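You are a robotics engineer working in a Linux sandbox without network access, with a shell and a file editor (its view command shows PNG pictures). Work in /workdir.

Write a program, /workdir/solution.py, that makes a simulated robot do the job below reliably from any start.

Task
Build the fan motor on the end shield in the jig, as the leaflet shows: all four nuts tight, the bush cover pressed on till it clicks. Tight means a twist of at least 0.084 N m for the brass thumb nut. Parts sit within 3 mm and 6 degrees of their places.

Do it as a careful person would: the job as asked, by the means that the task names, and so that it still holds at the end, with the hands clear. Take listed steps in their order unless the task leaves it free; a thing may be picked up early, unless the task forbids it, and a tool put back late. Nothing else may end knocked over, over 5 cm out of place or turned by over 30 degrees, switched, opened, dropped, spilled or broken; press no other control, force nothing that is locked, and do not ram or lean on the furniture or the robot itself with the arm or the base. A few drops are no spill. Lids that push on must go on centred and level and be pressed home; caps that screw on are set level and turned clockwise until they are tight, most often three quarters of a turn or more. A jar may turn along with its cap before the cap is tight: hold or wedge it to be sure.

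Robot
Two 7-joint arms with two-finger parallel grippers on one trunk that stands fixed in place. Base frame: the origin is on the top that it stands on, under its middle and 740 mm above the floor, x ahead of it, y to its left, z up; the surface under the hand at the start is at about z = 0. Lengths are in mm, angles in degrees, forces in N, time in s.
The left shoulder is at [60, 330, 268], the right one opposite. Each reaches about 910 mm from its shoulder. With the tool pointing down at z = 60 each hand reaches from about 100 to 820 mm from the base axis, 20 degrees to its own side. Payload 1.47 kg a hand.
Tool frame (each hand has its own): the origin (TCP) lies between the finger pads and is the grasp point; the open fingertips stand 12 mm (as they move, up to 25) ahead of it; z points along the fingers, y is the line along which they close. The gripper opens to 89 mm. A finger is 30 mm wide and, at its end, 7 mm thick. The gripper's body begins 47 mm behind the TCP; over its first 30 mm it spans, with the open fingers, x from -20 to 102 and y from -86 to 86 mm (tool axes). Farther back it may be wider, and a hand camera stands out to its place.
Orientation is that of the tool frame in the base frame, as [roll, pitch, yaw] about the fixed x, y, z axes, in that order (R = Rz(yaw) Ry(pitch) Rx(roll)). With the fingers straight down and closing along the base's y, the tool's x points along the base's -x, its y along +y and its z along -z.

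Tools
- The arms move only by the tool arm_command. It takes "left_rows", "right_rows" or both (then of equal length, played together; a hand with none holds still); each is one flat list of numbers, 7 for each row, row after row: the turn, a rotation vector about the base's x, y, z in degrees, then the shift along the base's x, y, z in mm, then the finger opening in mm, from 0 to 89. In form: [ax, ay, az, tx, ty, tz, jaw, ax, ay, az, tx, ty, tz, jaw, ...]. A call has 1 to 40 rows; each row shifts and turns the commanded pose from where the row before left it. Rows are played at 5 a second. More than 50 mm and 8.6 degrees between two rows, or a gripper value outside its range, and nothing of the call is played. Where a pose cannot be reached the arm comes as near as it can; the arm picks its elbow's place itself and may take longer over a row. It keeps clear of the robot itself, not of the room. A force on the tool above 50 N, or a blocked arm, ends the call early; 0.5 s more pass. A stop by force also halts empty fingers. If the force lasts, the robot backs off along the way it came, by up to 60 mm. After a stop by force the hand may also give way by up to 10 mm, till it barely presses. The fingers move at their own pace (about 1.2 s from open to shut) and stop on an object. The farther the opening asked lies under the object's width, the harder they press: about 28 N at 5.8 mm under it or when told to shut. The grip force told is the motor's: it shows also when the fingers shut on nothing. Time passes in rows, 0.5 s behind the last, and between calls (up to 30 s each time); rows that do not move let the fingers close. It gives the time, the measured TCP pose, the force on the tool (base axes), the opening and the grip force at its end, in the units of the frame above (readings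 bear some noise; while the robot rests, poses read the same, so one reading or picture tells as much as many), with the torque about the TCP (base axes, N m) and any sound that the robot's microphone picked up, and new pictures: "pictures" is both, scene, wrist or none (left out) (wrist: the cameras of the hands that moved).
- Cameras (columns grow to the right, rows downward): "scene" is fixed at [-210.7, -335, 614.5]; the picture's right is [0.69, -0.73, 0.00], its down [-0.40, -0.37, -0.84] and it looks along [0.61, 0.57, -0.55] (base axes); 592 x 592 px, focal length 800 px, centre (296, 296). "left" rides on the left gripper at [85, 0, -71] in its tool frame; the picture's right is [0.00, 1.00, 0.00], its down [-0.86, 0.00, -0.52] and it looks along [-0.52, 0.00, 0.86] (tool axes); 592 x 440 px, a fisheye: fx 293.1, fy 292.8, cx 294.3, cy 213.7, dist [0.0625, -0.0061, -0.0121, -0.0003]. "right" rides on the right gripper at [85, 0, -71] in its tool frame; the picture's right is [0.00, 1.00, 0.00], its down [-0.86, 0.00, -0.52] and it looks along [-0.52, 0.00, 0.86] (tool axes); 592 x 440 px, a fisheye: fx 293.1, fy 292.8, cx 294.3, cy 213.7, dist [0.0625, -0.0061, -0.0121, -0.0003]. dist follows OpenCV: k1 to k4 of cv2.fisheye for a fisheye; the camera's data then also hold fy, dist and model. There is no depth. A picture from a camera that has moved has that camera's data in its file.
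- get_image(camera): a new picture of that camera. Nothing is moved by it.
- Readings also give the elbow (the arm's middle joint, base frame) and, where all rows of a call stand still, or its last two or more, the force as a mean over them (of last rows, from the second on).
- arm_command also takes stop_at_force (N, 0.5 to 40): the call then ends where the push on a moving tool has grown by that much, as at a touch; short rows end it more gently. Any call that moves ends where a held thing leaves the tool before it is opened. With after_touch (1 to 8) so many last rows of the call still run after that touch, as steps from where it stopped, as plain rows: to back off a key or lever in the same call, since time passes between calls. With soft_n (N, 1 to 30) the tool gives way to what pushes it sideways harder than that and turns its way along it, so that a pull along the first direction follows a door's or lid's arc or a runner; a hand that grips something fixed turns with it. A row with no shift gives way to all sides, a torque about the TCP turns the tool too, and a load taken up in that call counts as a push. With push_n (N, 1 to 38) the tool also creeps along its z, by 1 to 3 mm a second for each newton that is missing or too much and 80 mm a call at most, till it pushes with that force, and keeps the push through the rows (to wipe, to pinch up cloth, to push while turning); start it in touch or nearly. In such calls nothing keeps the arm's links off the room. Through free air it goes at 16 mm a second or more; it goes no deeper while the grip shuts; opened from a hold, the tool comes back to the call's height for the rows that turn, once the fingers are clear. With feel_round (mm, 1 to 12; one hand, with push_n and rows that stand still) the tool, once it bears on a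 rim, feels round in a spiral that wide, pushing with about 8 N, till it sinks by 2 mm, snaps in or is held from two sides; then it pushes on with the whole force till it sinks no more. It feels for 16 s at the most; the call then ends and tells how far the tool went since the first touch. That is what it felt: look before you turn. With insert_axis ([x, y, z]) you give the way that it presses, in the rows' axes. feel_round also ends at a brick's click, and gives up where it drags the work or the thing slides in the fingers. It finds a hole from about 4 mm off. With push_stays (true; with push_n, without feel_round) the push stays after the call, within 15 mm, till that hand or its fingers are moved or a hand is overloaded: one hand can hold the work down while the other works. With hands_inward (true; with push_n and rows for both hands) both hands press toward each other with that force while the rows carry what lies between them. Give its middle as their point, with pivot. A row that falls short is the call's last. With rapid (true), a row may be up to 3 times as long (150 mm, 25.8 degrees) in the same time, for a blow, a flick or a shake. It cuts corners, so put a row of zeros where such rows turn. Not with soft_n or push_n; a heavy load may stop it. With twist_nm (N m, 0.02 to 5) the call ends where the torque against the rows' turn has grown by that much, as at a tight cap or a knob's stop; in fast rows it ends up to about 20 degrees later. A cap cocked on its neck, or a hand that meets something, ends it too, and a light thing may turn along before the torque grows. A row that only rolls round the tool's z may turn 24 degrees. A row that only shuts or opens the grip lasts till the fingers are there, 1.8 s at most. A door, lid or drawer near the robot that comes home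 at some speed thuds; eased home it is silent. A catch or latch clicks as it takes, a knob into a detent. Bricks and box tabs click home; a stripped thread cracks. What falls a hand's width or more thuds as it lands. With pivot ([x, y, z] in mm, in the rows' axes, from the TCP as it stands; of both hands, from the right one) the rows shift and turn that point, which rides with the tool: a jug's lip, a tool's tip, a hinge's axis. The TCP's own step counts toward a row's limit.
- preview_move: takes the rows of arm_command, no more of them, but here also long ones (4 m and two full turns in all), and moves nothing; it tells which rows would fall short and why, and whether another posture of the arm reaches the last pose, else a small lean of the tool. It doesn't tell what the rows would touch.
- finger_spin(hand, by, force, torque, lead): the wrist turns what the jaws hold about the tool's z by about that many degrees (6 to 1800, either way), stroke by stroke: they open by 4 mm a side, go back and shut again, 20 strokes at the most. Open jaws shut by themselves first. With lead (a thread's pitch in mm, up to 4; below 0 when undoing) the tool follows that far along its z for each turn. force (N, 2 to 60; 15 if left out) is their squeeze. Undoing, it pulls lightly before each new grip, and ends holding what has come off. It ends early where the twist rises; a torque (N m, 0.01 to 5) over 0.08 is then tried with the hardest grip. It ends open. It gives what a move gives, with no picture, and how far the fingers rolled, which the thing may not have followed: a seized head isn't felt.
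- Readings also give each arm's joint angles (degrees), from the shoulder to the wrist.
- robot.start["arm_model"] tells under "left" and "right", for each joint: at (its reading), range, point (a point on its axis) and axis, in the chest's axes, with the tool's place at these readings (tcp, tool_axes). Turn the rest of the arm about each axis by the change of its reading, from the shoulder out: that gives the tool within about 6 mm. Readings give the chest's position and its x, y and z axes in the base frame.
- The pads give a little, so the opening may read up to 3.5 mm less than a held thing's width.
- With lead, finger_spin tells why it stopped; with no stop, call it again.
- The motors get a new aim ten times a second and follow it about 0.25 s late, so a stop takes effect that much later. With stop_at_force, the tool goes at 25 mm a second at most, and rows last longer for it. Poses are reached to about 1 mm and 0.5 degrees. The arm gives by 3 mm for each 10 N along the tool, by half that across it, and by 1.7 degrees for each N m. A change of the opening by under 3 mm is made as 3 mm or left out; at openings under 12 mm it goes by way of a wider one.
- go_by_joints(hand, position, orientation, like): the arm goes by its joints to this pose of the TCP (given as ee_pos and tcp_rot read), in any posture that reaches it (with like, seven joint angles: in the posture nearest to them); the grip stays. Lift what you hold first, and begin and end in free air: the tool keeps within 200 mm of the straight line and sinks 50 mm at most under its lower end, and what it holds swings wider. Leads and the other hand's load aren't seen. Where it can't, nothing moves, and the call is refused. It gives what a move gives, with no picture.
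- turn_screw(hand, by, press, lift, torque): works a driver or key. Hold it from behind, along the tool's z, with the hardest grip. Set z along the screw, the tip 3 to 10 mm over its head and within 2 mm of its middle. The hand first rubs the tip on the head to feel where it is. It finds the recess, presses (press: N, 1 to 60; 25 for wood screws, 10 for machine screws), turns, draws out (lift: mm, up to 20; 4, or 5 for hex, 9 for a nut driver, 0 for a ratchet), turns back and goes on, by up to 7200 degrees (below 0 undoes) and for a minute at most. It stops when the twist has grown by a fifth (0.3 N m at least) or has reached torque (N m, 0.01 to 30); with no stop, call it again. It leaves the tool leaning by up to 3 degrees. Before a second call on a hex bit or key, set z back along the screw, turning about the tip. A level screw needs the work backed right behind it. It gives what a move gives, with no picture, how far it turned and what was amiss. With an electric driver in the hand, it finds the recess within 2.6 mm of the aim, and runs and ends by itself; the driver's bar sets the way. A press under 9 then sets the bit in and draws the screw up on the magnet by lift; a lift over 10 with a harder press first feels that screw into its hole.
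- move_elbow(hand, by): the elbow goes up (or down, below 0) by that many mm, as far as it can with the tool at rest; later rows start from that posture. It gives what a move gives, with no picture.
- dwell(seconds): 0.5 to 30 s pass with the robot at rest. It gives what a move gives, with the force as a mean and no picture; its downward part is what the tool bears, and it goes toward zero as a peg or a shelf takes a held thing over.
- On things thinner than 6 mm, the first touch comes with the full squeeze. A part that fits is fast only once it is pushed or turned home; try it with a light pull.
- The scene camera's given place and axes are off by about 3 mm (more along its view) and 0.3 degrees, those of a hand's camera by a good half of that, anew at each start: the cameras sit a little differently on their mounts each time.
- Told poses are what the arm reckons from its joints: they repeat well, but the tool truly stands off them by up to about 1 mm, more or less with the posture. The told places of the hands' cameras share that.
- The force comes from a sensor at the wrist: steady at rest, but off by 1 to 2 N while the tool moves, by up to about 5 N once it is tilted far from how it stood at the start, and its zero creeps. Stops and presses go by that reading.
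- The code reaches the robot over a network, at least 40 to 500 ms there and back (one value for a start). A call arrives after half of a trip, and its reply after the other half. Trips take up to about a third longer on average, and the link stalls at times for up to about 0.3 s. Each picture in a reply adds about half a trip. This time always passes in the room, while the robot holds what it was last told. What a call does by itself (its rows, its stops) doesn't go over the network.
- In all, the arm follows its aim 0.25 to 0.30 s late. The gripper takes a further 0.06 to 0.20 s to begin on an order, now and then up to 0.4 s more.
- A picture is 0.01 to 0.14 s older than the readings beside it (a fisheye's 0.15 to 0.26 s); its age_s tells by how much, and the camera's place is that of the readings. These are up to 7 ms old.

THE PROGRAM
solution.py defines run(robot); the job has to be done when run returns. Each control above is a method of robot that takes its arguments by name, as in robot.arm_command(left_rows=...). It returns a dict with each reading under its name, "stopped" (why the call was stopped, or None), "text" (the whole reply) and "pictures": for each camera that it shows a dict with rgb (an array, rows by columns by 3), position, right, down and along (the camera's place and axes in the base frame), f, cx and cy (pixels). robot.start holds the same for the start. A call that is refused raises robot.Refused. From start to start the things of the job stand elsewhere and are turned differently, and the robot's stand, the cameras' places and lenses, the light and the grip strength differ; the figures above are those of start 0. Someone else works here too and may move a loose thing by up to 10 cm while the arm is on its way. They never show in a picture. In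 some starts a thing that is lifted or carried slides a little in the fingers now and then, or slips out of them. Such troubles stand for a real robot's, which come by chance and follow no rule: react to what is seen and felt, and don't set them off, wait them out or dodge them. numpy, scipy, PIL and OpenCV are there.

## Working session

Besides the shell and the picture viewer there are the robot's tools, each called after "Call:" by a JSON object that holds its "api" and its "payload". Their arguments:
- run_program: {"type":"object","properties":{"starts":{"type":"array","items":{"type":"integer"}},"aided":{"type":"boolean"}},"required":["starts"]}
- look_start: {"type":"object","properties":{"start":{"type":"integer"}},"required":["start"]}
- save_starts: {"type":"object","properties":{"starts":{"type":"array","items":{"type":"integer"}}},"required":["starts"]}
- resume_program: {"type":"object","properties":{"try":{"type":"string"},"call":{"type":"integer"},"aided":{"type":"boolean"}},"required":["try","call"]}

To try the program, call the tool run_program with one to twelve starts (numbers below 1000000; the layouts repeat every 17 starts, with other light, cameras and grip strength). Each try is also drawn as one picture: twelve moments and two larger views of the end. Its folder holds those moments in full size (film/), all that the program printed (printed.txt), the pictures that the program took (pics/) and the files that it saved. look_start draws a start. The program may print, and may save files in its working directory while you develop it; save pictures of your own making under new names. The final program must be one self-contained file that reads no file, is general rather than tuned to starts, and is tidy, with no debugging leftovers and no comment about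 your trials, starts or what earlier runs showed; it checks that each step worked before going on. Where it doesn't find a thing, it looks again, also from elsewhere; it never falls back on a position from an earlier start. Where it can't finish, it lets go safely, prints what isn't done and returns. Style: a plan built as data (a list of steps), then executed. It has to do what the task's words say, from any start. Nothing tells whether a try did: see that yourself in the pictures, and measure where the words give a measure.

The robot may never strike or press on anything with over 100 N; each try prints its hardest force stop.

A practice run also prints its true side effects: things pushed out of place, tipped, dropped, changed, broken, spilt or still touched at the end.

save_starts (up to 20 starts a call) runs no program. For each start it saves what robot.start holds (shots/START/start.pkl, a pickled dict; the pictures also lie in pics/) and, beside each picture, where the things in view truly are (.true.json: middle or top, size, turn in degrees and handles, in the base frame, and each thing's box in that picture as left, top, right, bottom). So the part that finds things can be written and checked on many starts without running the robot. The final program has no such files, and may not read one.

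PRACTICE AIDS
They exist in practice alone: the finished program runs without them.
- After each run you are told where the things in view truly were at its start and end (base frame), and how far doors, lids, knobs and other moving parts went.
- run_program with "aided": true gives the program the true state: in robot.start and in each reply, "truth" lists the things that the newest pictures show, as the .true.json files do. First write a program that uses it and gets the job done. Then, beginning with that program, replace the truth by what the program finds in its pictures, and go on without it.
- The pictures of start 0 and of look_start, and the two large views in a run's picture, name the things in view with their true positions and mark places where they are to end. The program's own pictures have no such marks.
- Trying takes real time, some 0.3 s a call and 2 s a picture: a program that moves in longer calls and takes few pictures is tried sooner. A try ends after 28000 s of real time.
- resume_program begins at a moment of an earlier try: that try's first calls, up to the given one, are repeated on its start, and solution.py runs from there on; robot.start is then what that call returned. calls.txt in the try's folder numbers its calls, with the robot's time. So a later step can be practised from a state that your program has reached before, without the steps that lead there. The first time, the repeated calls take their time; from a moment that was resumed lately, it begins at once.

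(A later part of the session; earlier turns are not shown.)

```bash
cd /workdir; cat dev/wrap.py; cat src/c_vision.py
```

```text
# ======== development wrapper ========
import pickle as _pk, hashlib as _hl, time as _tm, traceback as _tb
np.set_printoptions(precision=1, suppress=True, linewidth=250)
_LOG = open('log.txt', 'w'); _META = open('meta.pkl', 'wb'); _T0 = _tm.time()
_N = {'bronze bush':BUSH,'wound stator':STATOR,'cage rotor':ROTOR,'blue spacer':SPACER,'front end shield':FRONT_SHIELD,'white shaft collar':COLLAR,'box capacitor':CAPACITOR,'brass thumb nut':NUT,'black bush cover':COVER,'felt oil ring':FELT,'red fibre washer':WASHER}
class _S: n = 0; truth = None; job = None; clock = 0; tag = ''; step = -1
def log(*a): print(*a, file=_LOG, flush=True)
def _save(**k): _pk.dump(k, _META); _META.flush()
def _d(t): return f'{t.part.name}@{t.middle} ax{t.pose[:3,2].round(2).tolist()} yaw{bearing(t.pose[:3,0]):.0f}'
def _true(t):
    c = [x for x in _S.truth or [] if _N.get(x['name']) is t.part]
    return min(c, key=lambda x: norm(x['centre'] - t.middle)) if c else None
def _ts(t):
    x = _true(t); return '' if not x else f"TRUE {x['centre']} yaw {x['yaw']} tilt {x['tilt']} z {x['foot_top_z']}"
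def _aside(o, h):
    b = np.array([60, 330 if h == 'left' else -330, 0]); w = o[h+'_ee_pos'] + Rotation.from_euler('xyz', o[h+'_tcp_rot'], degrees=True).apply((0, 0, -247))
    return np.cross(unit((w - b) * (1, 1, 0)), o[h+'_elbow'] - b)[2]
class _Proxy:
    def __init__(s, r): s.r = r; s.start = r.start; s.Refused = r.Refused
    def __getattr__(s, name):
        def call(**kw):
            try: o = getattr(s.r, name)(**kw)
            except s.Refused as e: log('  REFUSED', name, e); raise
            finally: _S.n += 1
            h = kw.get('hand') or ('left' if 'left_rows' in kw else 'right'); rows = kw.get(h + '_rows', [])
            ex = [l[:230] for l in o['text'].split('\n') if not l.startswith(('left_', 'right_', 'chest', 'clock', 'left joints', 'right joints', 'truth', 'head pan', 'hardest press', 'stops so far'))]
            ex = ['TOUCH' if 'as was asked' in l else l for l in ex]
            if name == 'preview_move':
                if 'every row' not in o['text']: log('  .', _S.n, 'preview', h[0], ex)
                return o
            if o.get('pictures'): _S.truth = o.get('truth')
            _S.clock = o['clock']; opt = {k: v for k, v in kw.items() if 'rows' not in k and k not in ('hand', 'like', 'orientation', 'position')}
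            log('  .', _S.n, f"{o['clock']:.0f}s", h[0], name if name != 'arm_command' else f'{len(rows)//7}r j{rows[-1]:.0f}', *(f'{k[:7]}={v}' for k, v in opt.items()), np.array(o[h+'_ee_pos']), 'F', np.array(o[h+'_contact_force']), 'w', o[h+'_width'], o[h+'_finger_force'], 'e%.0f/%.0f' % (o[h+'_joint angles'][2], _aside(o, h)), *ex, *(['OFF', np.round(kw['like']), np.round(o[h+'_joint angles'])] if 'like' in kw and max(abs(np.subtract(kw['like'], o[h+'_joint angles']))) > 8 else []))
            return o
        return call
def _trace(cls, name, before=None, after=None):
    f = getattr(cls, name)
    def g(*a, **k):
        old = _S.tag
        if cls is Job and name != 'check_load': _S.tag = name
        try:
            if before: before(*a, **k)
            r = f(*a, **k)
            if after: after(r, *a, **k)
            return r
        finally: _S.tag = old
    setattr(cls, name, g)
def _state(job):
    b = job.bench
    return b and dict(jig=b.motor.pose, leaflet=b.room[-1].pose, room_jig=b.room[len(ROBOT)].pose, loose=[(t.part.name, t.pose, t.ends_known) for t in b.loose], step=len(PLAN) - len(b.unfitted), mounts=[a.mount for a in job.arms], homes=[a.home for a in job.arms], jaws=[a.jaw for a in job.arms])
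def _shot(r, arm):
    _save(kind='shot', n=_S.n, tag=_S.tag, md5=_hl.md5(r[0]['rgb'].tobytes()).hexdigest(), cam={k: v for k, v in r[0].items() if k != 'rgb'}, tool=r[1], w=r[2], mount=arm.mount, hand=arm.name, truth=_S.truth, state=_state(_S.job), load=arm.hold and (arm.hold.load.part.name, arm.hold.load.pose, arm.hold.width))
_trace(Arm, 'shoot', after=_shot)
def _init(r, job, robot): _S.job = job
_trace(Job, '__init__', after=_init)
def _fit(job, step):
    st = _state(job); log(f"STEP {st['step']} {step.part.name} call {_S.n} t {_S.clock:.0f} real {_tm.time()-_T0:.0f}"); _save(kind='step', n=_S.n, state=st)
_trace(Job, 'fit', before=_fit)
_trace(Job, 'survey', after=lambda r, job, *a: log('SURVEY jig', job.bench.motor.pose[:3, 3], round(bearing(job.bench.motor.pose[:3, 0]), 1), 'missing', [p.name for p in job.bench.missing()]))
_trace(Job, 'find'); _trace(Job, 'fetch'); _trace(Job, 'set_down')
_trace(Job, 'take', before=lambda job, t, m: log(' TAKE', m.arm.name[0], 'use' if m.hold.useful else 'SHIFT', _d(t), m.arm.stance(m.grasp).round(), '>', m.arm.stance(m.release).round()))
_trace(Bench, 'inspect', after=lambda r, b, v, t: log(' INSPECT', _d(t), '->', r and _d(r), 'score %.2f' % _S.score, _ts(r or t)))
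def _cl(job, arm): _S.before = arm.hold.load
_trace(Job, 'check_load', before=_cl, after=lambda r, job, arm, *a: arm.hold and log(' LOAD shift', arm.hold.load.middle - _S.before.middle, 'lean %.1f' % arm.hold.upright_lean, _d(arm.load), _ts(arm.load)))
_trace(Job, 'insert', after=lambda r, job, arm, rel, step: log(' INSERTED', r, 'height %.1f' % job.height(arm, step), 'off', apply(inv(job.bench.motor.pose), arm.load.pose[:3, 3]) - step.seat))
def _vf(r, view, body, *a, **k):
    if body.shape is SHAFT_TIP: return
    if _S.tag in ('insert', 'set_down') or _S.tag == 'survey' and a[0][2] == 2: log('   fit', getattr(getattr(body, 'part', None), 'name', len(body.shape)), 'share %.2f' % r[1], r[0].middle - body.middle, 'turn %.1f' % turn_between(r[0].pose, body.pose))
_ft = find_tip
def find_tip(*a):
    r = _ft(*a); log('   TIP', r[:3, 3]); return r
_ex = examine
def examine(*a):
    r = _ex(*a); _S.score = r[1]; return r
_trace(Arm, 'calibrate', after=lambda r, arm, *a: log('CAL', arm.name, arm.mount[:3, 3] - CAMERA[:3, 3]))
_trace(View, 'fit', after=_vf)
def _after(r, job, step):
    if AIDED_CHECK and _S.truth is not None:
        arm = max(job.arms, key=lambda a: stride(a.pose, a.home)); _S.tag = 'after'; arm.look()
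        log(' AFTER', step.part.name, apply(job.bench.motor.pose, step.seat), _ts(Thing(step.part.shape, job.bench.motor.pose @ frame(step.seat), step.part)))
_trace(Job, 'fit', after=_after)
def _err(name):
    f = getattr(Job, name)
    def g(*a):
        try: return f(*a)
        except BaseException as e: log(' TROUBLE', name, e); raise
    setattr(Job, name, g)
_err('fit'); _err('recover'); _err('survey')
_soe = hollowness
def hollowness(view, nut):
    r = _soe(view, nut); x = _true(nut)
    t = None if not x else x['tilt'] > 90 if nut.upright else bool(heading(x['yaw']) @ nut.pose[:3, 2] > 0)
    log(' OPEN_END %.2f' % r, 'true', t); _save(kind='nut', n=_S.n, pose=nut.pose, said=r, true=t)
    return r
_run = run
def run(robot):
    try: _run(_Proxy(robot))
    except BaseException:
        log(_tb.format_exc()); print(_tb.format_exc()[-300:])
    log(f'END t {_S.clock:.0f} real {_tm.time()-_T0:.0f}')
# ---------------------------------------------------------------- pictures

TRIALS = np.random.default_rng(0).normal(size=(3000, 6)) * np.linspace(0, 1.3, 3000)[:, None] ** 0.5


def sample(image, pixels, blend=cv2.INTER_LINEAR):
    pixels = np.atleast_2d(pixels).astype(np.float32)
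    grid = pixels.reshape(len(pixels), -1, 2)
    values = cv2.remap(image, grid, None, blend, borderMode=cv2.BORDER_REPLICATE)
    return values.reshape(pixels.shape[:-1] + image.shape[2:])


def tone(rgb):
    """Brightness, redness and blueness, all as logarithms."""
    logs = np.log(np.maximum(rgb, 0) + 6)
    return np.stack([logs.mean(-1), logs[..., 0] - logs[..., 1], logs[..., 2] - logs[..., 1]], -1)


def differs(contrast):
    bright, red, blue = np.moveaxis(contrast, -1, 0)
    return (np.hypot(red, blue) > 0.125) | (bright < -0.85) | (bright > 0.55)


def filled(mask, outline=np.array):
    """A mask with the outlines of its patches filled in."""
    mask = cv2.morphologyEx(mask.astype(np.uint8), cv2.MORPH_CLOSE, np.ones((2, 2)))
    for patch in cv2.findContours(mask, cv2.RETR_EXTERNAL, cv2.CHAIN_APPROX_NONE)[0]:
        cv2.drawContours(mask, [outline(patch)], -1, 1, cv2.FILLED)
    return mask


class View:
    """A hand camera's picture, and where it was taken from."""

    def __init__(self, picture, tool, width, mount):
        self.rgb = cv2.GaussianBlur(picture["rgb"].astype(np.float32), (0, 0), 0.7)
        self.focal = np.array([picture["f"], picture["fy"]])
        self.middle = np.array([picture["cx"], picture["cy"]])
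        self.lens = np.polynomial.Polynomial([0, 1, *np.c_[np.zeros(4), picture["dist"]].ravel()])
        self.tool, self.width = tool, width
        self.pose = tool @ mount
        self.eye = self.pose[:3, 3]
        self.hand = Body(hand_shape(round(width)), tool)
        self.slopes = [cv2.Sobel(self.rgb, -1, *order, scale=1 / 8) for order in ((1, 0), (0, 1))]

    def project(self, points):
        local = apply(inv(self.pose), points)
        off_axis = np.minimum(np.arctan2(norm(local[..., :2], axis=-1), local[..., 2]), 1.3)
        return self.middle + self.focal * unit(local[..., :2]) * self.lens(off_axis)[..., None]

    def locate(self, pixels, height):
        """Where the rays of these pixels come down to that height."""
        flat = (pixels - self.middle) / self.focal
        angles = np.linspace(0, 1.3, 200)
        off_axis = np.interp(norm(flat, axis=-1, keepdims=True), self.lens(angles), angles)
        ray = np.concatenate([unit(flat) * np.sin(off_axis), np.cos(off_axis)], -1) @ self.pose[:3, :3].T
        return self.eye + ray * (height - self.eye[2]) / np.minimum(ray[..., 2:], -0.05)

    def shows(self, points, blockers=(), margin=1.5):
        pixels = self.project(points)
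        shown = (pixels > 3).all(-1) & (pixels < np.array(self.rgb.shape[1::-1]) - 4).all(-1)
        shown &= norm((pixels - self.middle) / self.focal, axis=-1) < 1.12
        for blocker in blockers:
            shown[shown] = ~blocker.hides(points[shown], self.eye, margin)
        return shown

    @cached_property
    def ground(self):
        """The point of the bench behind every other pixel."""
        rows, columns = np.mgrid[:self.rgb.shape[0]:2, :self.rgb.shape[1]:2]
        return self.locate(np.dstack([columns, rows]) + 0.5, 0)

    def open_ground(self, known, ledge=None):
        """Marks the pixels that show the bench or that ledge, or something on it other than the known bodies."""
        points, near = self.ground, norm(self.ground - self.eye, axis=-1) < 750
        if ledge:
            points = points + (self.eye - points) * (ledge.bounds[1][2] + 3.2) / self.eye[2]
            near &= ledge.distance(points) < 3.3
        shown = self.shows(points, [self.hand, *known], 3) & near
        return cv2.resize(shown.astype(np.float32), self.rgb.shape[1::-1], interpolation=cv2.INTER_NEAREST)

    def mat_tone(self, ground):
        away = norm(self.ground - self.tool[:3, 3] * (1, 1, 0), axis=-1) + 1e4 * (ground[::2, ::2] == 0)
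        return np.median(tone(self.rgb[::2, ::2][away <= max(250, np.percentile(away, 1))]), axis=0)

    def edges_near(self, pixels, normals, reach):
        """How strong an edge runs across each normal, in half pixels from -reach to reach."""
        spots = pixels[:, None] + np.arange(-reach, reach + 0.1, 0.5)[:, None] * normals[:, None]
        across, down = (sample(slope, spots, cv2.INTER_CUBIC) for slope in self.slopes)
        x, y = normals.T[..., None, None]
        return np.maximum(norm(across * x + down * y, axis=-1) - 0.5 * norm(down * x - across * y, axis=-1), 0)

    def fit(self, body, spread, blockers=(), axes=np.eye(4)):
        """Lays a body's edges on those of the picture. The spread tells how far it may be off along
        and about the axes. Returns the body where it is seen, and the share of its edges found."""
        about = axes.copy()
        about[:3, 3] = body.middle
        spread, state = np.array(spread, float), np.zeros(6)

        def guess():
            return body.moved(about @ frame(*np.reshape(state * spread, (2, 3))) @ inv(about))

        for reach in (None, 2.5, 2, 1.5, 1.5):
            points, tangents = guess().outline(self.eye)
            shown = self.shows(points, blockers)
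            if shown.sum() < 12:
                return body, 0
            points, tangents = points[shown], tangents[shown]
            pixels = self.project(points)
            normals = unit(self.project(points + 0.1 * tangents) - pixels)[:, ::-1] * (-1, 1)
            pull = np.stack([10 * ((self.project(points + 0.1 * axis) - pixels) * normals).sum(1)
                             for axis in about[:3, :3].T], 1)
            effect = np.c_[pull, np.radians(np.cross(apply(inv(about), points), pull))] * spread
            if reach is None:
                state = self.rough_fit(pixels, normals, effect)
                continue
            offset, trust = self.nearest_edges(pixels, normals, reach)
            step = np.zeros(6)
            for _ in range(6):
                miss = offset - effect @ step
                weight = 3 * trust / (1 + (miss / (0.35 * reach)) ** 2) ** 2
                step += np.linalg.solve(effect.T * weight @ effect + np.eye(6),
                                        effect.T @ (weight * miss) - state - step)
            state = state + step
        gaps = norm(pixels[:, None] - pixels, axis=-1) * norm(body.middle - self.eye) / self.focal[0]
        crowding = np.exp(-(gaps / 0.9) ** 2).sum(1)
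        return guess(), np.average(trust * (abs(offset - effect @ step) < 0.8), weights=1 / crowding)

    def rough_fit(self, pixels, normals, effect):
        reach = int(np.clip(3 * norm(effect, axis=1).max(), 3, 30))
        strength = self.edges_near(pixels, normals, reach)
        strength = (strength / (cv2.dilate(strength, np.ones((1, 9))) + 2)) ** 2
        places = np.clip(np.rint(2 * (TRIALS @ effect.T + reach)).astype(int), 0, 4 * reach)
        votes = strength[np.arange(len(pixels)), places].mean(1)
        return TRIALS[np.argmax(votes - 0.005 * (TRIALS ** 2 * effect.any(0)).sum(1))]

    def nearest_edges(self, pixels, normals, reach):
        strength = self.edges_near(pixels, normals, reach + 0.5)
        before, here, after = strength[:, :-2], strength[:, 1:-1], strength[:, 2:]
        offsets = np.arange(-reach, reach + 0.1, 0.5)
        peaks = here * (here >= before) * (here > after)
        best = np.arange(len(pixels)), np.argmax(peaks * np.exp(-(offsets / reach) ** 2), axis=1)
        between = 0.25 * (before - after)[best] / np.minimum((before + after - 2 * here)[best], -1e-6)
        return offsets[best[1]] + np.clip(between, -0.25, 0.25), peaks[best] ** 2 / (peaks[best] ** 2 + 9)


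class Search:
    """What a picture shows on the bench, or on a wooden ledge, besides the known bodies."""

    def __init__(self, view, known, ledge=None):
        self.view = view
        self.ground, self.floor = view.open_ground(known), 0
        self.mat = view.mat_tone(self.ground)
        tones = tone(cv2.GaussianBlur(view.rgb, (0, 0), 0.6))
        self.things = filled(differs(tones - self.mat) * self.ground) * self.ground
        if ledge:
            self.ground, self.floor = view.open_ground(known, ledge), ledge.bounds[1][2]
            wood = np.median(tones[self.ground > 0], axis=0) if self.ground.any() else self.mat
            other = differs(tones - self.mat) * differs(tones - wood) * self.ground
            self.things = filled(cv2.morphologyEx(other, cv2.MORPH_OPEN, np.ones((3, 3))), cv2.convexHull) * self.ground

    def blobs(self):
        """The middle and the half width, in pixels, of each thick spot."""
        depth = cv2.GaussianBlur(cv2.distanceTransform(self.things.astype(np.uint8), cv2.DIST_L2, 5), (0, 0), 1)
        while depth.max() > 1.6:
            row, column = np.unravel_index(depth.argmax(), depth.shape)
            yield np.array([column, row]), depth[row, column]
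            cv2.circle(depth, (int(column), int(row)), int(1.4 * depth[row, column] + 2), 0, cv2.FILLED)

    def match(self, body, slack):
        """Slides a body's picture by up to slack pixels. Returns how well its top covers a thing with
        nothing round it, the body at that place, and the tone that it covers. Sides are left out, as
        they mirror the mat."""
        solids = [apply(body.pose, wireframe((solid,))) for solid in body.shape]
        pixels = self.view.project(np.vstack(solids))
        corner = np.floor(pixels.min(0)).astype(int) - 6
        size = np.ceil(pixels.max(0)).astype(int) + 7 - corner
        top, whole = np.zeros((2, *size[::-1]), np.float32)
        for points in solids:
            pixels = np.rint(self.view.project(points) - corner).astype(np.int32)
            high = points[:, 2] >= points[:, 2].max() - min(0.55 * np.ptp(points[:, 2]), 9)
            cv2.fillConvexPoly(top, cv2.convexHull(pixels[high]), 1)
            cv2.fillConvexPoly(whole, cv2.convexHull(pixels), 1)
        halo = cv2.dilate(whole, np.ones((9, 9))) - cv2.dilate(whole, np.ones((3, 3)))

        def cut(image, start, extent):
            return cv2.warpAffine(image, np.c_[np.eye(2), -start], tuple(map(int, extent)), flags=cv2.INTER_NEAREST)

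        (covered, spilt), (seen, seen_round) = (
            [cv2.matchTemplate(cut(image, corner - slack, size + 2 * slack), mask, cv2.TM_CCORR) / mask.sum()
             for mask in (top, halo)] for image in (self.things, self.ground))
        scores = covered / np.maximum(seen, 0.3) ** 0.7 - spilt / np.maximum(seen_round, 0.3)
        shift = np.array(np.unravel_index(scores.argmax(), scores.shape)[::-1]) - slack
        weight = top * cut(self.things, corner + shift, size) + 1e-6
        colour = np.tensordot(weight, cut(self.view.rgb, corner + shift, size), 2) / weight.sum()
        middle = body.middle
        place = self.view.locate(self.view.project(middle) + shift, middle[2])
        return scores.max(), body.moved(frame(place - middle)), tone(colour) - self.mat

    def likeness(self, thing, slack):
        score, thing, colour = self.match(thing, slack)
        return score * tone_likeness(colour, thing.part), thing

    def sees(self, thing):
        """The share of a thing that this picture shows."""
        return sample(self.ground, self.view.project(thing.points)).mean()

    def misses(self, thing):
        """Whether the picture shows that a thing is gone from its place."""
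        if self.sees(thing) < 0.85:
            return False
        score, _, colour = self.match(thing, 6)
        return score < 0.15 or tone_likeness(colour, thing.part) < 0.07

    def guesses(self, parts, known):
        """For each blob that is no known thing and each part that it may be, where that part would be."""
        view = self.view
        for pixel, half_width in self.blobs():
            if any(thing.hides(view.locate(pixel, 0), view.eye, 3) for thing in known):
                continue
            patch = cv2.getRectSubPix(view.rgb, (int(1.5 * half_width) + 1,) * 2, pixel.astype(float))
            colour = tone(patch.mean((0, 1))) - self.mat
            size = half_width * norm(view.locate(pixel, self.floor + 15) - view.eye) / view.focal[0]
            for part in parts:
                expected = np.sort(np.ptp(wireframe(part.shape[:1]), axis=0)[:2])[0] / 2
                if not 0.45 < size / expected < 2.2 or tone_likeness(colour, part) < 0.1:
                    continue
                for ways in part.resting(self.floor):
                    tries = [self.likeness(self.placed(thing, pixel), 2 + int(half_width / 2)) for thing in ways]
                    chosen = []
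                    for score, thing in sorted(tries, key=itemgetter(0), reverse=True):
                        if score > 0.25 and all(turn_between(thing.pose, other) > 25 for other in chosen):
                            chosen.append(thing.pose)
                            yield view.fit(thing, (2.5, 2.5, 0, 0, 0, 5), [view.hand])
                        if len(chosen) == (5 if part is ROTOR else 1):
                            break

    def placed(self, body, pixel):
        """The body with the top of its first solid at that pixel."""
        points = apply(body.pose, wireframe(body.shape[:1]))
        top = np.append(points[:, :2].mean(0), points[:, 2].max())
        return body.moved(frame(self.view.locate(pixel, top[2]) - top))


def tone_likeness(colour, part):
    return 1 / (1 + norm((colour - part.tone) / (1.1, 0.2, 0.22)) ** 4)


def identify(searches, wanted, known=()):
    """The new things that agree best with all these pictures, for as many wanted parts as are seen."""
    ranked = []
    for search in searches:
        for thing, share in search.guesses(dict.fromkeys(wanted), known):
            witnesses = [other for other in searches if other is search or other.sees(thing) > 0.85]
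            score = np.average([other.likeness(thing, 3)[0] for other in witnesses],
                               weights=[norm(other.view.eye - thing.middle) ** -2 for other in witnesses])
            usual = thing.part is ROTOR or thing.upright != (thing.part is NUT)
            nearness = 1 - norm(search.view.eye - thing.middle) / 3000
            ranked.append((score * (0.25 + share) * nearness * (1 if usual else 0.8), thing))
    wanted, found = list(wanted), []
    for score, thing in sorted(ranked, key=itemgetter(0), reverse=True):
        clear = all(min(other.distance(thing.middle), thing.distance(other.middle)) > 3 for other in (*known, *found))
        if score > 0.3 and thing.part in wanted and clear:
            wanted.remove(thing.part)
            found.append(thing)
    return found


def find_jig(views):
    """The jig's pose: the motor's axis, with x toward the capacitor's pocket."""
    fits = [(0, None)]
    for view in views:
        search = Search(view, [Body(ROBOT, np.eye(4))])
        for pixel, half_width in search.blobs():
            if not 40 < half_width * norm(view.locate(pixel, 20) - view.eye) / view.focal[0] < 90:
                continue
            jigs = [Body(JIG[:1], frame(turn=(0, 0, yaw))) for yaw in range(0, 90, 6)]
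            score, jig, _ = max((search.match(search.placed(jig, pixel), 15) for jig in jigs), key=itemgetter(0))
            for yaw in range(0, 360, 90) if score > 0.5 else ():
                pose = jig.pose @ frame((10, 0, 0), (0, 0, yaw)) @ frame((-10, 0, 0))
                body, share = view.fit(Body(JIG + REAR_SHIELD, pose), (5, 5, 0, 0, 0, 3), [view.hand])
                fits.append((share * search.sees(body), body.pose))
    share, pose = max(fits, key=itemgetter(0))
    return pose if share > 0.4 else None


def find_leaflet(views, jig):
    """The pose of the middle of the leaflet's lower edge, where its pale sheet meets the mat."""
    sheet = [(0.5 * z, y, z) for z in (3, 8) for y in range(-203, 204, 29)]
    sheet += [(0.5 * z, y, z) for z in (5, 15, 25) for y in (-205, 205)]
    mat = [(-4, y, 0) for y in range(-203, 204, 29)] + [(x, y, 0) for x in (0, 5, 10) for y in (-218, 218)]
    maps = []
    for view in views:
        search = Search(view, [Body(ROBOT, np.eye(4)), Body(JIG + RACK + WALLS, jig)])
        bright, red, _ = np.moveaxis(tone(view.rgb) - search.mat, -1, 0)
        pale = np.clip(np.minimum(bright / 0.4, red / 0.15), 0, 1) * 2 - 1
        maps.append(np.dstack([pale * search.ground, search.ground]).astype(np.float32))
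    pose, score = jig, 0
    for grid in ((range(120, 290, 5), range(-200, 201, 40), range(-14, 15, 2)),
                 (range(-6, 7, 2), range(-80, 81, 4), range(-2, 3))):
        poses = [pose @ frame((x, y, 0), (0, 0, yaw)) for x, y, yaw in product(*grid)]
        points = np.array([apply(option, sheet + mat) for option in poses])
        votes = sum(sample(image, view.project(points)) for view, image in zip(views, maps))
        scores = (votes[..., 0] / (votes[..., 1] + 0.3) * np.repeat([1, -1], [len(sheet), len(mat)])).mean(1)
        pose, score = poses[scores.argmax()], scores.max()
    return pose if score > 0.4 else None


def find_tip(view, jig, sway, blockers):
    """The shift from the motor's axis to the shaft's tip, which may lean that far aside."""
    blockers = [*blockers, Body((Round(4, 0, 108),), jig)]
    shifts = [(x, y, 0) for x, y in product(1.2 * np.arange(-3, 4), repeat=2) if np.hypot(x, y) < sway]
    fits = [view.fit(Body(SHAFT_TIP, frame(shift) @ jig), (0.8, 0.8, 0, 0, 0, 0), blockers) for shift in shifts]
    tip, _ = max(fits, key=lambda fit: fit[1] - 0.01 * apart(fit[0].pose, jig))
    return frame((tip.pose - jig)[:3, 3])


def examine(view, thing, expected):
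    """Tries each way in which a thing may rest about there on a close picture, and favours the expected one.
    Returns the thing as it is seen, and how well."""
    def refined(guess, favour):
        for spread in (3, 1):
            guess, share = view.fit(guess, (spread, spread, 0, 0, 0, 2 * spread), [view.hand])
        return guess, favour * share * ((2 + shading(view, guess)) / 3 if thing.part is NUT and share else 1)

    pixel = view.project(thing.middle)
    others = [thing, *(way.moved(frame(view.locate(pixel, way.middle[2]) - way.middle))
                       for ways in thing.part.resting(thing.floor) for way in ways)]
    tries = [refined(expected, 1.1), *(refined(other, 1) for other in others if not expected.on_post)]
    seen, score = max(tries, key=itemgetter(1))
    if seen.part in TOP_ENDS and seen.lying:
        turned, turned_score = refined(seen.flipped(), 1)
        if top_share(view, turned) > top_share(view, seen) + 0.2:
            return turned, turned_score
    if seen.part is COVER and not seen.lying and is_open_above(view, seen) == seen.upright:
        return seen.flipped(), score
    return seen, score


def top_share(view, thing):
    """How much is seen of the top end of a thing that lies on its side."""
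    bulk = Body(thing.shape[:1], thing.pose)
    return view.fit(Body(TOP_ENDS[thing.part], thing.pose), (0.5, 0.5, 0, 0, 0, 1), [view.hand, bulk])[1]


def is_open_above(view, cover):
    """Whether a cover shows the wide mouth of its cup rather than the hole in its top."""
    top = frame((*cover.middle[:2], cover.bounds[1][2]))
    hole, mouth = (view.fit(Body((Round(radius, 0, 0),), top), (0.5, 0.5, 0, 0, 0, 0), [view.hand])[1]
                   for radius in (5.1, 14.7))
    return mouth > hole


def shading(view, nut):
    """How well the bright spots on a nut are those that face up; its other faces mirror the dark mat."""
    pixels = view.project(nut.points)
    pixels = np.dstack(np.meshgrid(*np.linspace(pixels.min(0), pixels.max(0), 30).T)).reshape(-1, 2)
    rays = view.locate(pixels, 0) - view.eye
    enter, leave = nut.shape[0].crossing(apply(inv(nut.pose), view.eye), rays @ nut.pose[:3, :3], -0.5)
    points = (view.eye + rays * enter[:, None])[enter < leave]
    upward = nut.distance(points + (0, 0, 0.05)) - nut.distance(points)
    return np.corrcoef(upward, tone(sample(view.rgb, pixels[enter < leave]))[:, 0])[0, 1]


def hollowness(view, nut):
    """How much darker than the rest of it the middle of the end is that is taken for a nut's top."""
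    nut, _ = view.fit(nut, (0.7, 0.7, 0, 0, 0, 2), [view.hand])
    x, y = np.mgrid[-4.5:4.6:0.5, -4.5:4.6:0.5].reshape(2, -1)
    x, y = x[np.hypot(x, y) < 4.6], y[np.hypot(x, y) < 4.6]
    bright = tone(sample(view.rgb, view.project(apply(nut.pose, np.c_[x, y, 0 * x + nut.part.height]))))[:, 0]
    return np.median(bright) - np.percentile(bright[np.hypot(x, y) < 2.6], 15)


def stands_upright(view, bush):
    """Whether a bush in the fingers shows its top: brighter all round than the bore within it."""
    bush, _ = view.fit(bush, (0.7, 0.3, 2.5, 0, 0, 0), [view.hand], view.tool)
    circles = [[radius * heading(angle) + (0, 0, BUSH.height) for angle in range(0, 360, 15)] for radius in (6.2, 2.5)]
    rim, bore = tone(sample(view.rgb, view.project(apply(bush.pose, np.array(circles)))))[..., 0]
    return np.percentile(rim, 15) > np.median(bore)
```

```bash
cd /workdir; for s in 3 10 14; do echo "=== $s"; awk '/^PROBE 6 bar/{f=1} f{print} /^RESULT bar washer/{f=0}' runs/048_start$s/log.txt | grep -v "go_by_joints\|preview\|j88" | cut -c1-200 | head -70; done
```

```text
=== 3
PROBE 6 bar washer call 269
  . 272 387s l 1r j33 [250.5 214.1 139.9] F [-0.3 -0.1 -0.1] w 32.7 0.1 e-0/1
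  . 275 389s l 1r j33 [371.6 379.   78.5] F [-0.4 -0.1 -0.1] w 32.7 0.0 e-0/0
  . 276 390s l 2r j33 picture=wrist [371.4 379.   78.6] F [-0.3  0.   0. ] w 32.7 0.1 e-0/1
 INSPECT washer@[371.1 379.4  21.5] ax[0.0, 0.0, 1.0] yaw-0 -> None score 0.32 TRUE [370.0, 377.0, 24.0] yaw -91.0 tilt 28 z [17.0, 31.0]
  . 506 674s l 1r j33 [190.5 555.1 340.2] F [-0.7 -0.4 -0.5] w 32.4 0.0 e-1/7
  . 511 679s l 2r j33 picture=wrist [371.  379.8  78.3] F [-1.1  0.  -0.3] w 32.4 0.1 e0/-0
 INSPECT washer@[371.1 379.4  21.5] ax[0.0, 0.0, 1.0] yaw-0 -> None score 0.39 TRUE [370.0, 377.0, 24.0] yaw -91.0 tilt 28 z [17.0, 31.0]
  . 718 964s l 1r j33 [190.2 555.6 340.3] F [-0.2 -0.2 -0.4] w 33.2 0.0 e-1/7
  . 723 969s l 2r j33 picture=wrist [370.6 379.5  78. ] F [-0.3 -0.2 -0.4] w 33.2 0.1 e0/-0
 INSPECT washer@[371.1 379.4  21.5] ax[0.0, 0.0, 1.0] yaw-0 -> None score 0.42 TRUE [370.0, 377.0, 24.0] yaw -91.0 tilt 28 z [17.0, 31.0]
RESULT bar washer ? => FAILED the washer is not to be seen []
=== 10
PROBE 6 bar washer call 464
  . 467 640s l 1r j33 [250.1 114.5 139.8] F [0.2 0.1 0.2] w 32.9 0.0 e3/-8
  . 470 643s l 2r j33 [372.3 278.7  77.8] F [ 0.1 -0.1  0.4] w 32.9 0.1 e-0/1
  . 471 644s l 2r j33 picture=wrist [372.1 278.7  78. ] F [ 0.4 -0.1  0.3] w 32.9 0.0 e-0/0
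 INSPECT washer@[372.  278.9  21.5] ax[0.0, 0.0, 1.0] yaw-0 -> None score 0.30 TRUE [456.0, 267.0, 11.0] yaw -180.0 tilt 90 z [-1.0, 22.0]
RESULT bar washer ? => FAILED the washer is out of reach []
=== 14
PROBE 6 bar washer call 95
  . 98 165s l 1r j33 [332.3 187.5 140.2] F [ 0.1  0.  -0.4] w 32.5 0.0 e0/-1
  . 100 166s l 1r j33 [332.3 187.2 140. ] F [ 0.1  0.3 -0.4] w 32.5 0.0 e2/-4
  . 103 170s l 2r j33 [528.6 213.2  78.1] F [0.5 0.4 0. ] w 32.5 0.1 e-3/-3
  . 104 171s l 2r j33 picture=wrist [528.6 213.2  78. ] F [0.6 0.3 0.1] w 32.5 0.1 e-3/-3
 INSPECT washer@[528.8 213.4  21.5] ax[0.0, 0.0, 1.0] yaw-45 -> washer@[529.1 218.7  21.5] ax[0.0, 0.0, 1.0] yaw-45 score 0.75 TRUE [530.0, 219.0, 22.0] yaw -135.0 tilt 0 z [20.0, 23.0]
  . 108 175s l 2r j33 picture=wrist [528.8 218.8  77.8] F [ 0.3  0.1 -0.2] w 32.5 0.1 e3/4
 INSPECT washer@[529.1 218.7  21.5] ax[0.0, 0.0, 1.0] yaw-45 -> washer@[529.4 219.   21.5] ax[0.0, 0.0, 1.0] yaw-45 score 0.76 TRUE [530.0, 219.0, 22.0] yaw -135.0 tilt 0 z [20.0, 23.0]
 TAKE l use washer@[529.4 219.   21.5] ax[0.0, 0.0, 1.0] yaw-45 [-13. 482.  44. -77.   0.] > [-28. 304. 101. -17.   0.]
  . 110 177s l 9r j33 stop_at=5 [528.9 218.7  43.9] F [0.3 0.3 0.4] w 32.5 0.1 e3/5
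  . 111 179s l 1r j0 [528.8 218.7  43.8] F [0.2 0.3 0.4] w 20.4 27.3 e3/5
  . 112 180s l 3r j0 [528.8 218.7  43.9] F [0.2 0.2 0.3] w 20.4 27.5 e3/5
  . 113 182s l 5r j0 [528.8 217.9  78.1] F [0.  0.1 0. ] w 20.4 28.3 e3/5
  . 117 189s l 17r j0 stop_at=4 [544.1 233.8  35.9] F [0.4 0.4 0. ] w 20.4 28.7 e2/3
  . 118 190s l 1r j29 [544.1 233.8  35.9] F [0.1 0.4 0.2] w 29.7 0.1 e2/3
  . 119 192s l 10r j29 [544.2 234.2 135.7] F [ 0.1 -0.1  0. ] w 29.7 0.1 e3/3
 FELL washer jig[119. 186.  10.] tilt 0
 LEDGE washer@[544.3 234.    9.5] ax[0.0, 0.0, 1.0] yaw0
  . 197 281s l 1r j33 [190.5 555.2 339.7] F [ 0.8  0.3 -0.4] w 33.3 0.1 e-1/7
  . 202 289s l 2r j33 picture=wrist [544.7 234.1  66. ] F [ 0.2 -0.1  0.2] w 33.3 0.0 e0/0
 INSPECT washer@[544.3 234.    9.5] ax[0.0, 0.0, 1.0] yaw0 -> washer@[543.9 233.5   9.5] ax[0.0, 0.0, 1.0] yaw0 score 0.81 TRUE [544.0, 234.0, 10.0] yaw 165.0 tilt 0 z [8.0, 11.0]
 TAKE l SHIFT washer@[543.9 233.5   9.5] ax[0.0, 0.0, 1.0] yaw0 [-11. 493.  35.  41.   0.] > [-26. 440.  27.  45.   0.]
  . 204 292s l 8r j33 stop_at=5 [544.1 233.3  34.7] F [ 0.1 -0.2  0.1] w 33.3 0.1 e0/0
  . 205 294s l 5r j33 stop_at=3 [544.  233.4  32.7] F [0.1 0.  0.5] w 33.3 0.4 e0/0 TOUCH
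  . 206 295s l 1r j33 [543.7 233.3  33.6] F [ 0.2  0.  -0.2] w 33.3 0.0 e0/-0
  . 207 297s l 1r j0 [545.4 234.6  34.9] F [ 3.   2.1 -1.4] w 0.0 21.8 e0/-0 stopped in row 1 (left hand): the force on the tool passed its limit at 50 N (the readings are from after the stop); the co
  . 208 298s l 3r j0 [545.4 234.5  34.9] F [ 2.8  2.1 -1.3] w 0.0 21.6 e-0/-0
  . 209 299s l 1r j33 [544.6 232.9  35.9] F [0.2 0.1 0.1] w 32.8 0.1 e0/-0
  . 210 301s l 4r j33 [543.1 233.8  65.7] F [ 0.2 -0.1 -0.1] w 32.8 0.1 e-0/-0
 TROUBLE the fingers did not close on the washer
  . 221 311s l 1r j33 [373.7 228.1 279.6] F [0.  0.2 0.2] w 32.5 0.0 e0/-1
  . 223 312s l 2r j33 [374.1 228.5 280.1] F [ 0.2  0.2 -0.2] w 32.5 0.1 e0/-0
  . 227 318s l 1r j33 [569.3 198.3  58.5] F [0.  0.  0.3] w 32.5 0.0 e0/0
  . 228 319s l 2r j33 picture=wrist [569.3 198.3  58.6] F [0.  0.1 0.4] w 32.5 0.0 e0/0
 INSPECT washer@[564.3 207.3   1.5] ax[0.0, 0.0, 1.0] yaw-0 -> washer@[562.6 208.    1.5] ax[0.0, 0.0, 1.0] yaw-0 score 0.76 TRUE [563.0, 208.0, 2.0] yaw 163.0 tilt 0 z [0.0, 3.0]
 TROUBLE the washer is out of reach
 TROUBLE the washer is out of reach
RESULT bar washer jig[119. 186.  10.] tilt 0 => FAILED gave up ['the fingers did not close on the washer', 'the washer is out of reach', 'the washer is out of reach']
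```

```bash
cd /workdir; cat src/b_models.py; grep -n -A12 "def reach_of_tips" src/*.py
```

```text
# ---------------------------------------------------------------- the hand, the bench and the parts

CAMERA = frame((85, 0, -70.5), (0, -31.15, 0)) @ frame(turn=(0, 0, 90))
WRIST_POINT = (0, 0, -247)
SHOULDER = (0, 0, 268)      # from an arm's base
UPPER_ARM, FOREARM, CRANK = 297.7, 351.2, 76
STUDS = ((-23, -23), (-23, 23), (23, 23), (23, -23))


def reach_of_tips(width):
    """How far the fingertips stand ahead of the TCP."""
    return np.sqrt(55 ** 2 - (width / 2 - 9) ** 2) - 30.04


@lru_cache(maxsize=None)
def hand_shape(width):
    half, tip = width / 2, reach_of_tips(width)
    knuckle = max(60, half + 42)
    finger = [((-15, 15), (half, half + 7), (tip - 40, tip)),
              ((-9, 9), (half, half + 13), (tip - 55, tip - 9)),
              ((-11, 11), (half, half + 26), (tip - 62, tip - 34)),
              ((-11, 11), (half, knuckle), (-80, tip - 50))]
    return (*(Block(x, side, z) for x, y, z in finger for side in (y, (-y[1], -y[0]))),
            Block((-21, 21), (-52, 52), (-80, -47)), Block((-38, 38), (-52, 52), (-165, -80)),
            Block((-55, -30), (-18, 18), (-123, -80)), Block((38, 112), (-17, 17), (-125, -78)),
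            Round(50, -290, -165))


ROBOT = (*(solid for y in (-330, 330) for solid in (Round(64, 0, 16, 60, y), Round(50, 0, 200, 60, y),
                                                    Round(62, 200, 340, 60, y),
                                                    Block((-30, 20), (y - 22, y + 22), (20, 75)))),
         Round(48, 0, 85), Block((-110, 73), (-27, 27), (85, 110)),
         *(Round(32, 110 + 50 * rung, 160 + 50 * rung, -10 - 15 * rung) for rung in range(10)))
JIG = (Block((-54.4, 74.4), (-69.4, 69.4), (0, 20)), Block((-41.6, 41.6), (-41.6, 41.6), (20, 28)),
       *(Round(3.5, 20, 20.5, x, y) for x in (-45, 65) for y in (-60, 60)))
REAR_SHIELD = (Block((35.3, 56.7), (-21.3, 21.3), (24, 34.5)), Round(11.4, 24, 29, bore=8.7),
               *(Round(5, 24, 40.7, x, y) for x, y in STUDS), *(Round(2, 40.7, 95, x, y) for x, y in STUDS))
SHAFT_TIP = (Round(3.8, 100, 124.1), Round(2.6, 125.5, 125.5), Round(2.8, 125.5, 125.5))
LONG_END = (Round(3.8, 55, 98.5),)
RACK = (Block((104, 136), (130, 306), (0, 8)), Round(5, 8, 25, 120, 165),
        Round(9, 8, 28, 120, 220), Round(9, 8, 28, 120, 275), Block((-2, 42), (238, 282), (0, 14)))
WALLS = (Block((435, 600), (-900, 900), (0, 900)), Block((-500, 600), (615, 800), (0, 900)),
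         Block((-500, 600), (-1000, -860), (0, 900)), Block((150, 435), (-900, -650), (0, 130)))
BEYOND_BENCH = (Block((-900, -365), (-1200, 1200), (-5, 1)),)
LEAFLET = tuple(Block((10 * rung - 4, 196), (-211, 211), (20 * rung, 20 * rung + 20)) for rung in range(14))


@dataclass(frozen=True, eq=False)
class Part:
    name: str
    shape: tuple            # standing the right way up, with the middle of its foot at the origin
    tone: tuple             # against that of the bench mat
    grip: float             # the height of the fingertips over its foot
    symmetry: int = 0       # the least turn about z that leaves it the same; 0 if it is round
    reversible: bool = False

    @property
    def height(self):
        return max(wireframe(self.shape)[:, 2])

    @lru_cache(maxsize=None)
    def resting(self, floor=0):
        """For each side that it may rest on, the ways in which it may be turned."""
        standing, lying = range(0, self.symmetry or 1, 15), range(0, 360, 10 if self.height > 50 else 20)
        sides = [((0, 0, 0), standing), ((0, 90, 0), lying)]
        if self is CAPACITOR:
            sides.append(((90, 0, 0), lying))
        if self is FRONT_SHIELD:
            sides.append(((0, 180, 0), standing))
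        return [[Thing(self.shape, frame(turn=(0, 0, yaw)) @ frame(turn=tip), self).settled(floor) for yaw in yaws]
                for tip, yaws in sides]


@dataclass(frozen=True, eq=False)
class Thing(Body):
    part: Part
    ends_known: bool = False
    floor: float = 0        # the height of the bench or the ledge under it

    @property
    def upright(self):
        return self.pose[2, 2] > 0.7

    @property
    def lying(self):
        return abs(self.pose[2, 2]) <= 0.7

    @property
    def on_post(self):
        return self.upright and self.pose[2, 3] > self.floor + 10

    def flipped(self):
        """The thing with its ends swapped."""
        middle = apply(self.pose, wireframe(self.shape[:1]).mean(0) * (0, 0, 1))
        return self.moved(frame(middle, (0, 0, 180) if self.lying else 180 * self.pose[:3, 0]) @ frame(-middle))

    def twins(self):
        """The thing in each pose that looks the same."""
        if not self.lying:
            return [replace(self, pose=self.pose @ frame(turn=(0, 0, yaw)))
                    for yaw in range(0, 360, self.part.symmetry or 15)]
        either_way = self.part.reversible or self.part is NUT and not self.ends_known
        return [self, self.flipped()] if either_way else [self]

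    def settled(self, floor=0):
        """The thing as it comes to rest at that height."""
        axis = self.pose[:3, 2]
        normal = np.cross(axis, unit(axis * ((1, 1, 0) if self.lying else (0, 0, 1))))
        turn = unit(normal) * np.degrees(np.arcsin(norm(normal)))
        thing = self.moved(frame(self.middle, turn) @ frame(-self.middle))
        return replace(thing, pose=raised(thing.pose, floor - thing.bounds[0][2]), floor=floor)


CAPACITOR = Part("capacitor", (Block((-7.5, 7.5), (-17.8, 17.8), (0, 26.5)),
                               *(Block((-0.4, 0.4), (y - 2.4, y + 2.4), (26.5, 31)) for y in (-10, 10))),
                 (-0.55, 0.18, 0.09), 15, 180)
BUSH = Part("bush", (Round(7.7, 0, 12.8, bore=4.8),), (-0.3, 0.42, -0.26), 6.5, reversible=True)
FELT = Part("felt ring", (Round(13.4, 0, 5.9, bore=8.8),), (0.4, 0.27, -0.05), -0.5, reversible=True)
STATOR = Part("stator", (Block((-29, 29), (-29, 29), (8.2, 32.2)), Round(24.5, 0, 40.7, bore=19.6),
                         *(Round(2.65, 32.2, 32.2, x, y) for x, y in STUDS)), (-0.45, 0.43, -0.04), 14, 90)
ROTOR = Part("rotor", (Round(15.2, 13.7, 37.6), Round(3.8, 0, 98.5)), (0, 0.17, 0.13), 80)
SPACER = Part("spacer", (Round(7.3, 0, 11.9, bore=4.6),), (-0.3, -0.08, 0.38), 3, reversible=True)
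WASHER = Part("washer", (Round(10.5, 0, 3, bore=4.7),), (-0.1, 0.6, -0.05), -1, reversible=True)
FRONT_SHIELD = Part("front shield", (Block((-29, 29), (-29, 29), (17, 20.3)), Round(11.2, 20.3, 25, bore=9.2),
                                     *(Round(5, 0, 17, x, y) for x, y in STUDS),
                                     *(Round(2.4, 20.3, 20.3, x, y) for x, y in STUDS)), (0.38, 0.19, 0.13), 13, 90)
NUT = Part("nut", (Round(6.3, 0, 17),), (-0.1, 0.3, -0.42), 7)
COVER = Part("cover", (Round(17, 0, 16.4, bore=5.1),), (-0.5, 0.18, 0.12), 8)
COLLAR = Part("collar", (Round(9, 0, 15.9, bore=4.5),), (0.48, 0.2, 0.09), 4, reversible=True)
TOP_ENDS = {ROTOR: LONG_END, CAPACITOR: CAPACITOR.shape[1:]}      # these tell which way round a part lies
RINGS_ON_POSTS = ((WASHER, (120, 165, 20)), (FELT, (120, 220, 20)), (FELT, (120, 275, 20)))
src/b_models.py:12:def reach_of_tips(width):
src/b_models.py-13-    """How far the fingertips stand ahead of the TCP."""
src/b_models.py-14-    return np.sqrt(55 ** 2 - (width / 2 - 9) ** 2) - 30.04
src/b_models.py-15-
src/b_models.py-16-
src/b_models.py-17-@lru_cache(maxsize=None)
src/b_models.py-18-def hand_shape(width):
src/b_models.py-19-    half, tip = width / 2, reach_of_tips(width)
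src/b_models.py-20-    knuckle = max(60, half + 42)
src/b_models.py-21-    finger = [((-15, 15), (half, half + 7), (tip - 40, tip)),
src/b_models.py-22-              ((-9, 9), (half, half + 13), (tip - 55, tip - 9)),
src/b_models.py-23-              ((-11, 11), (half, half + 26), (tip - 62, tip - 34)),
src/b_models.py-24-              ((-11, 11), (half, knuckle), (-80, tip - 50))]
```

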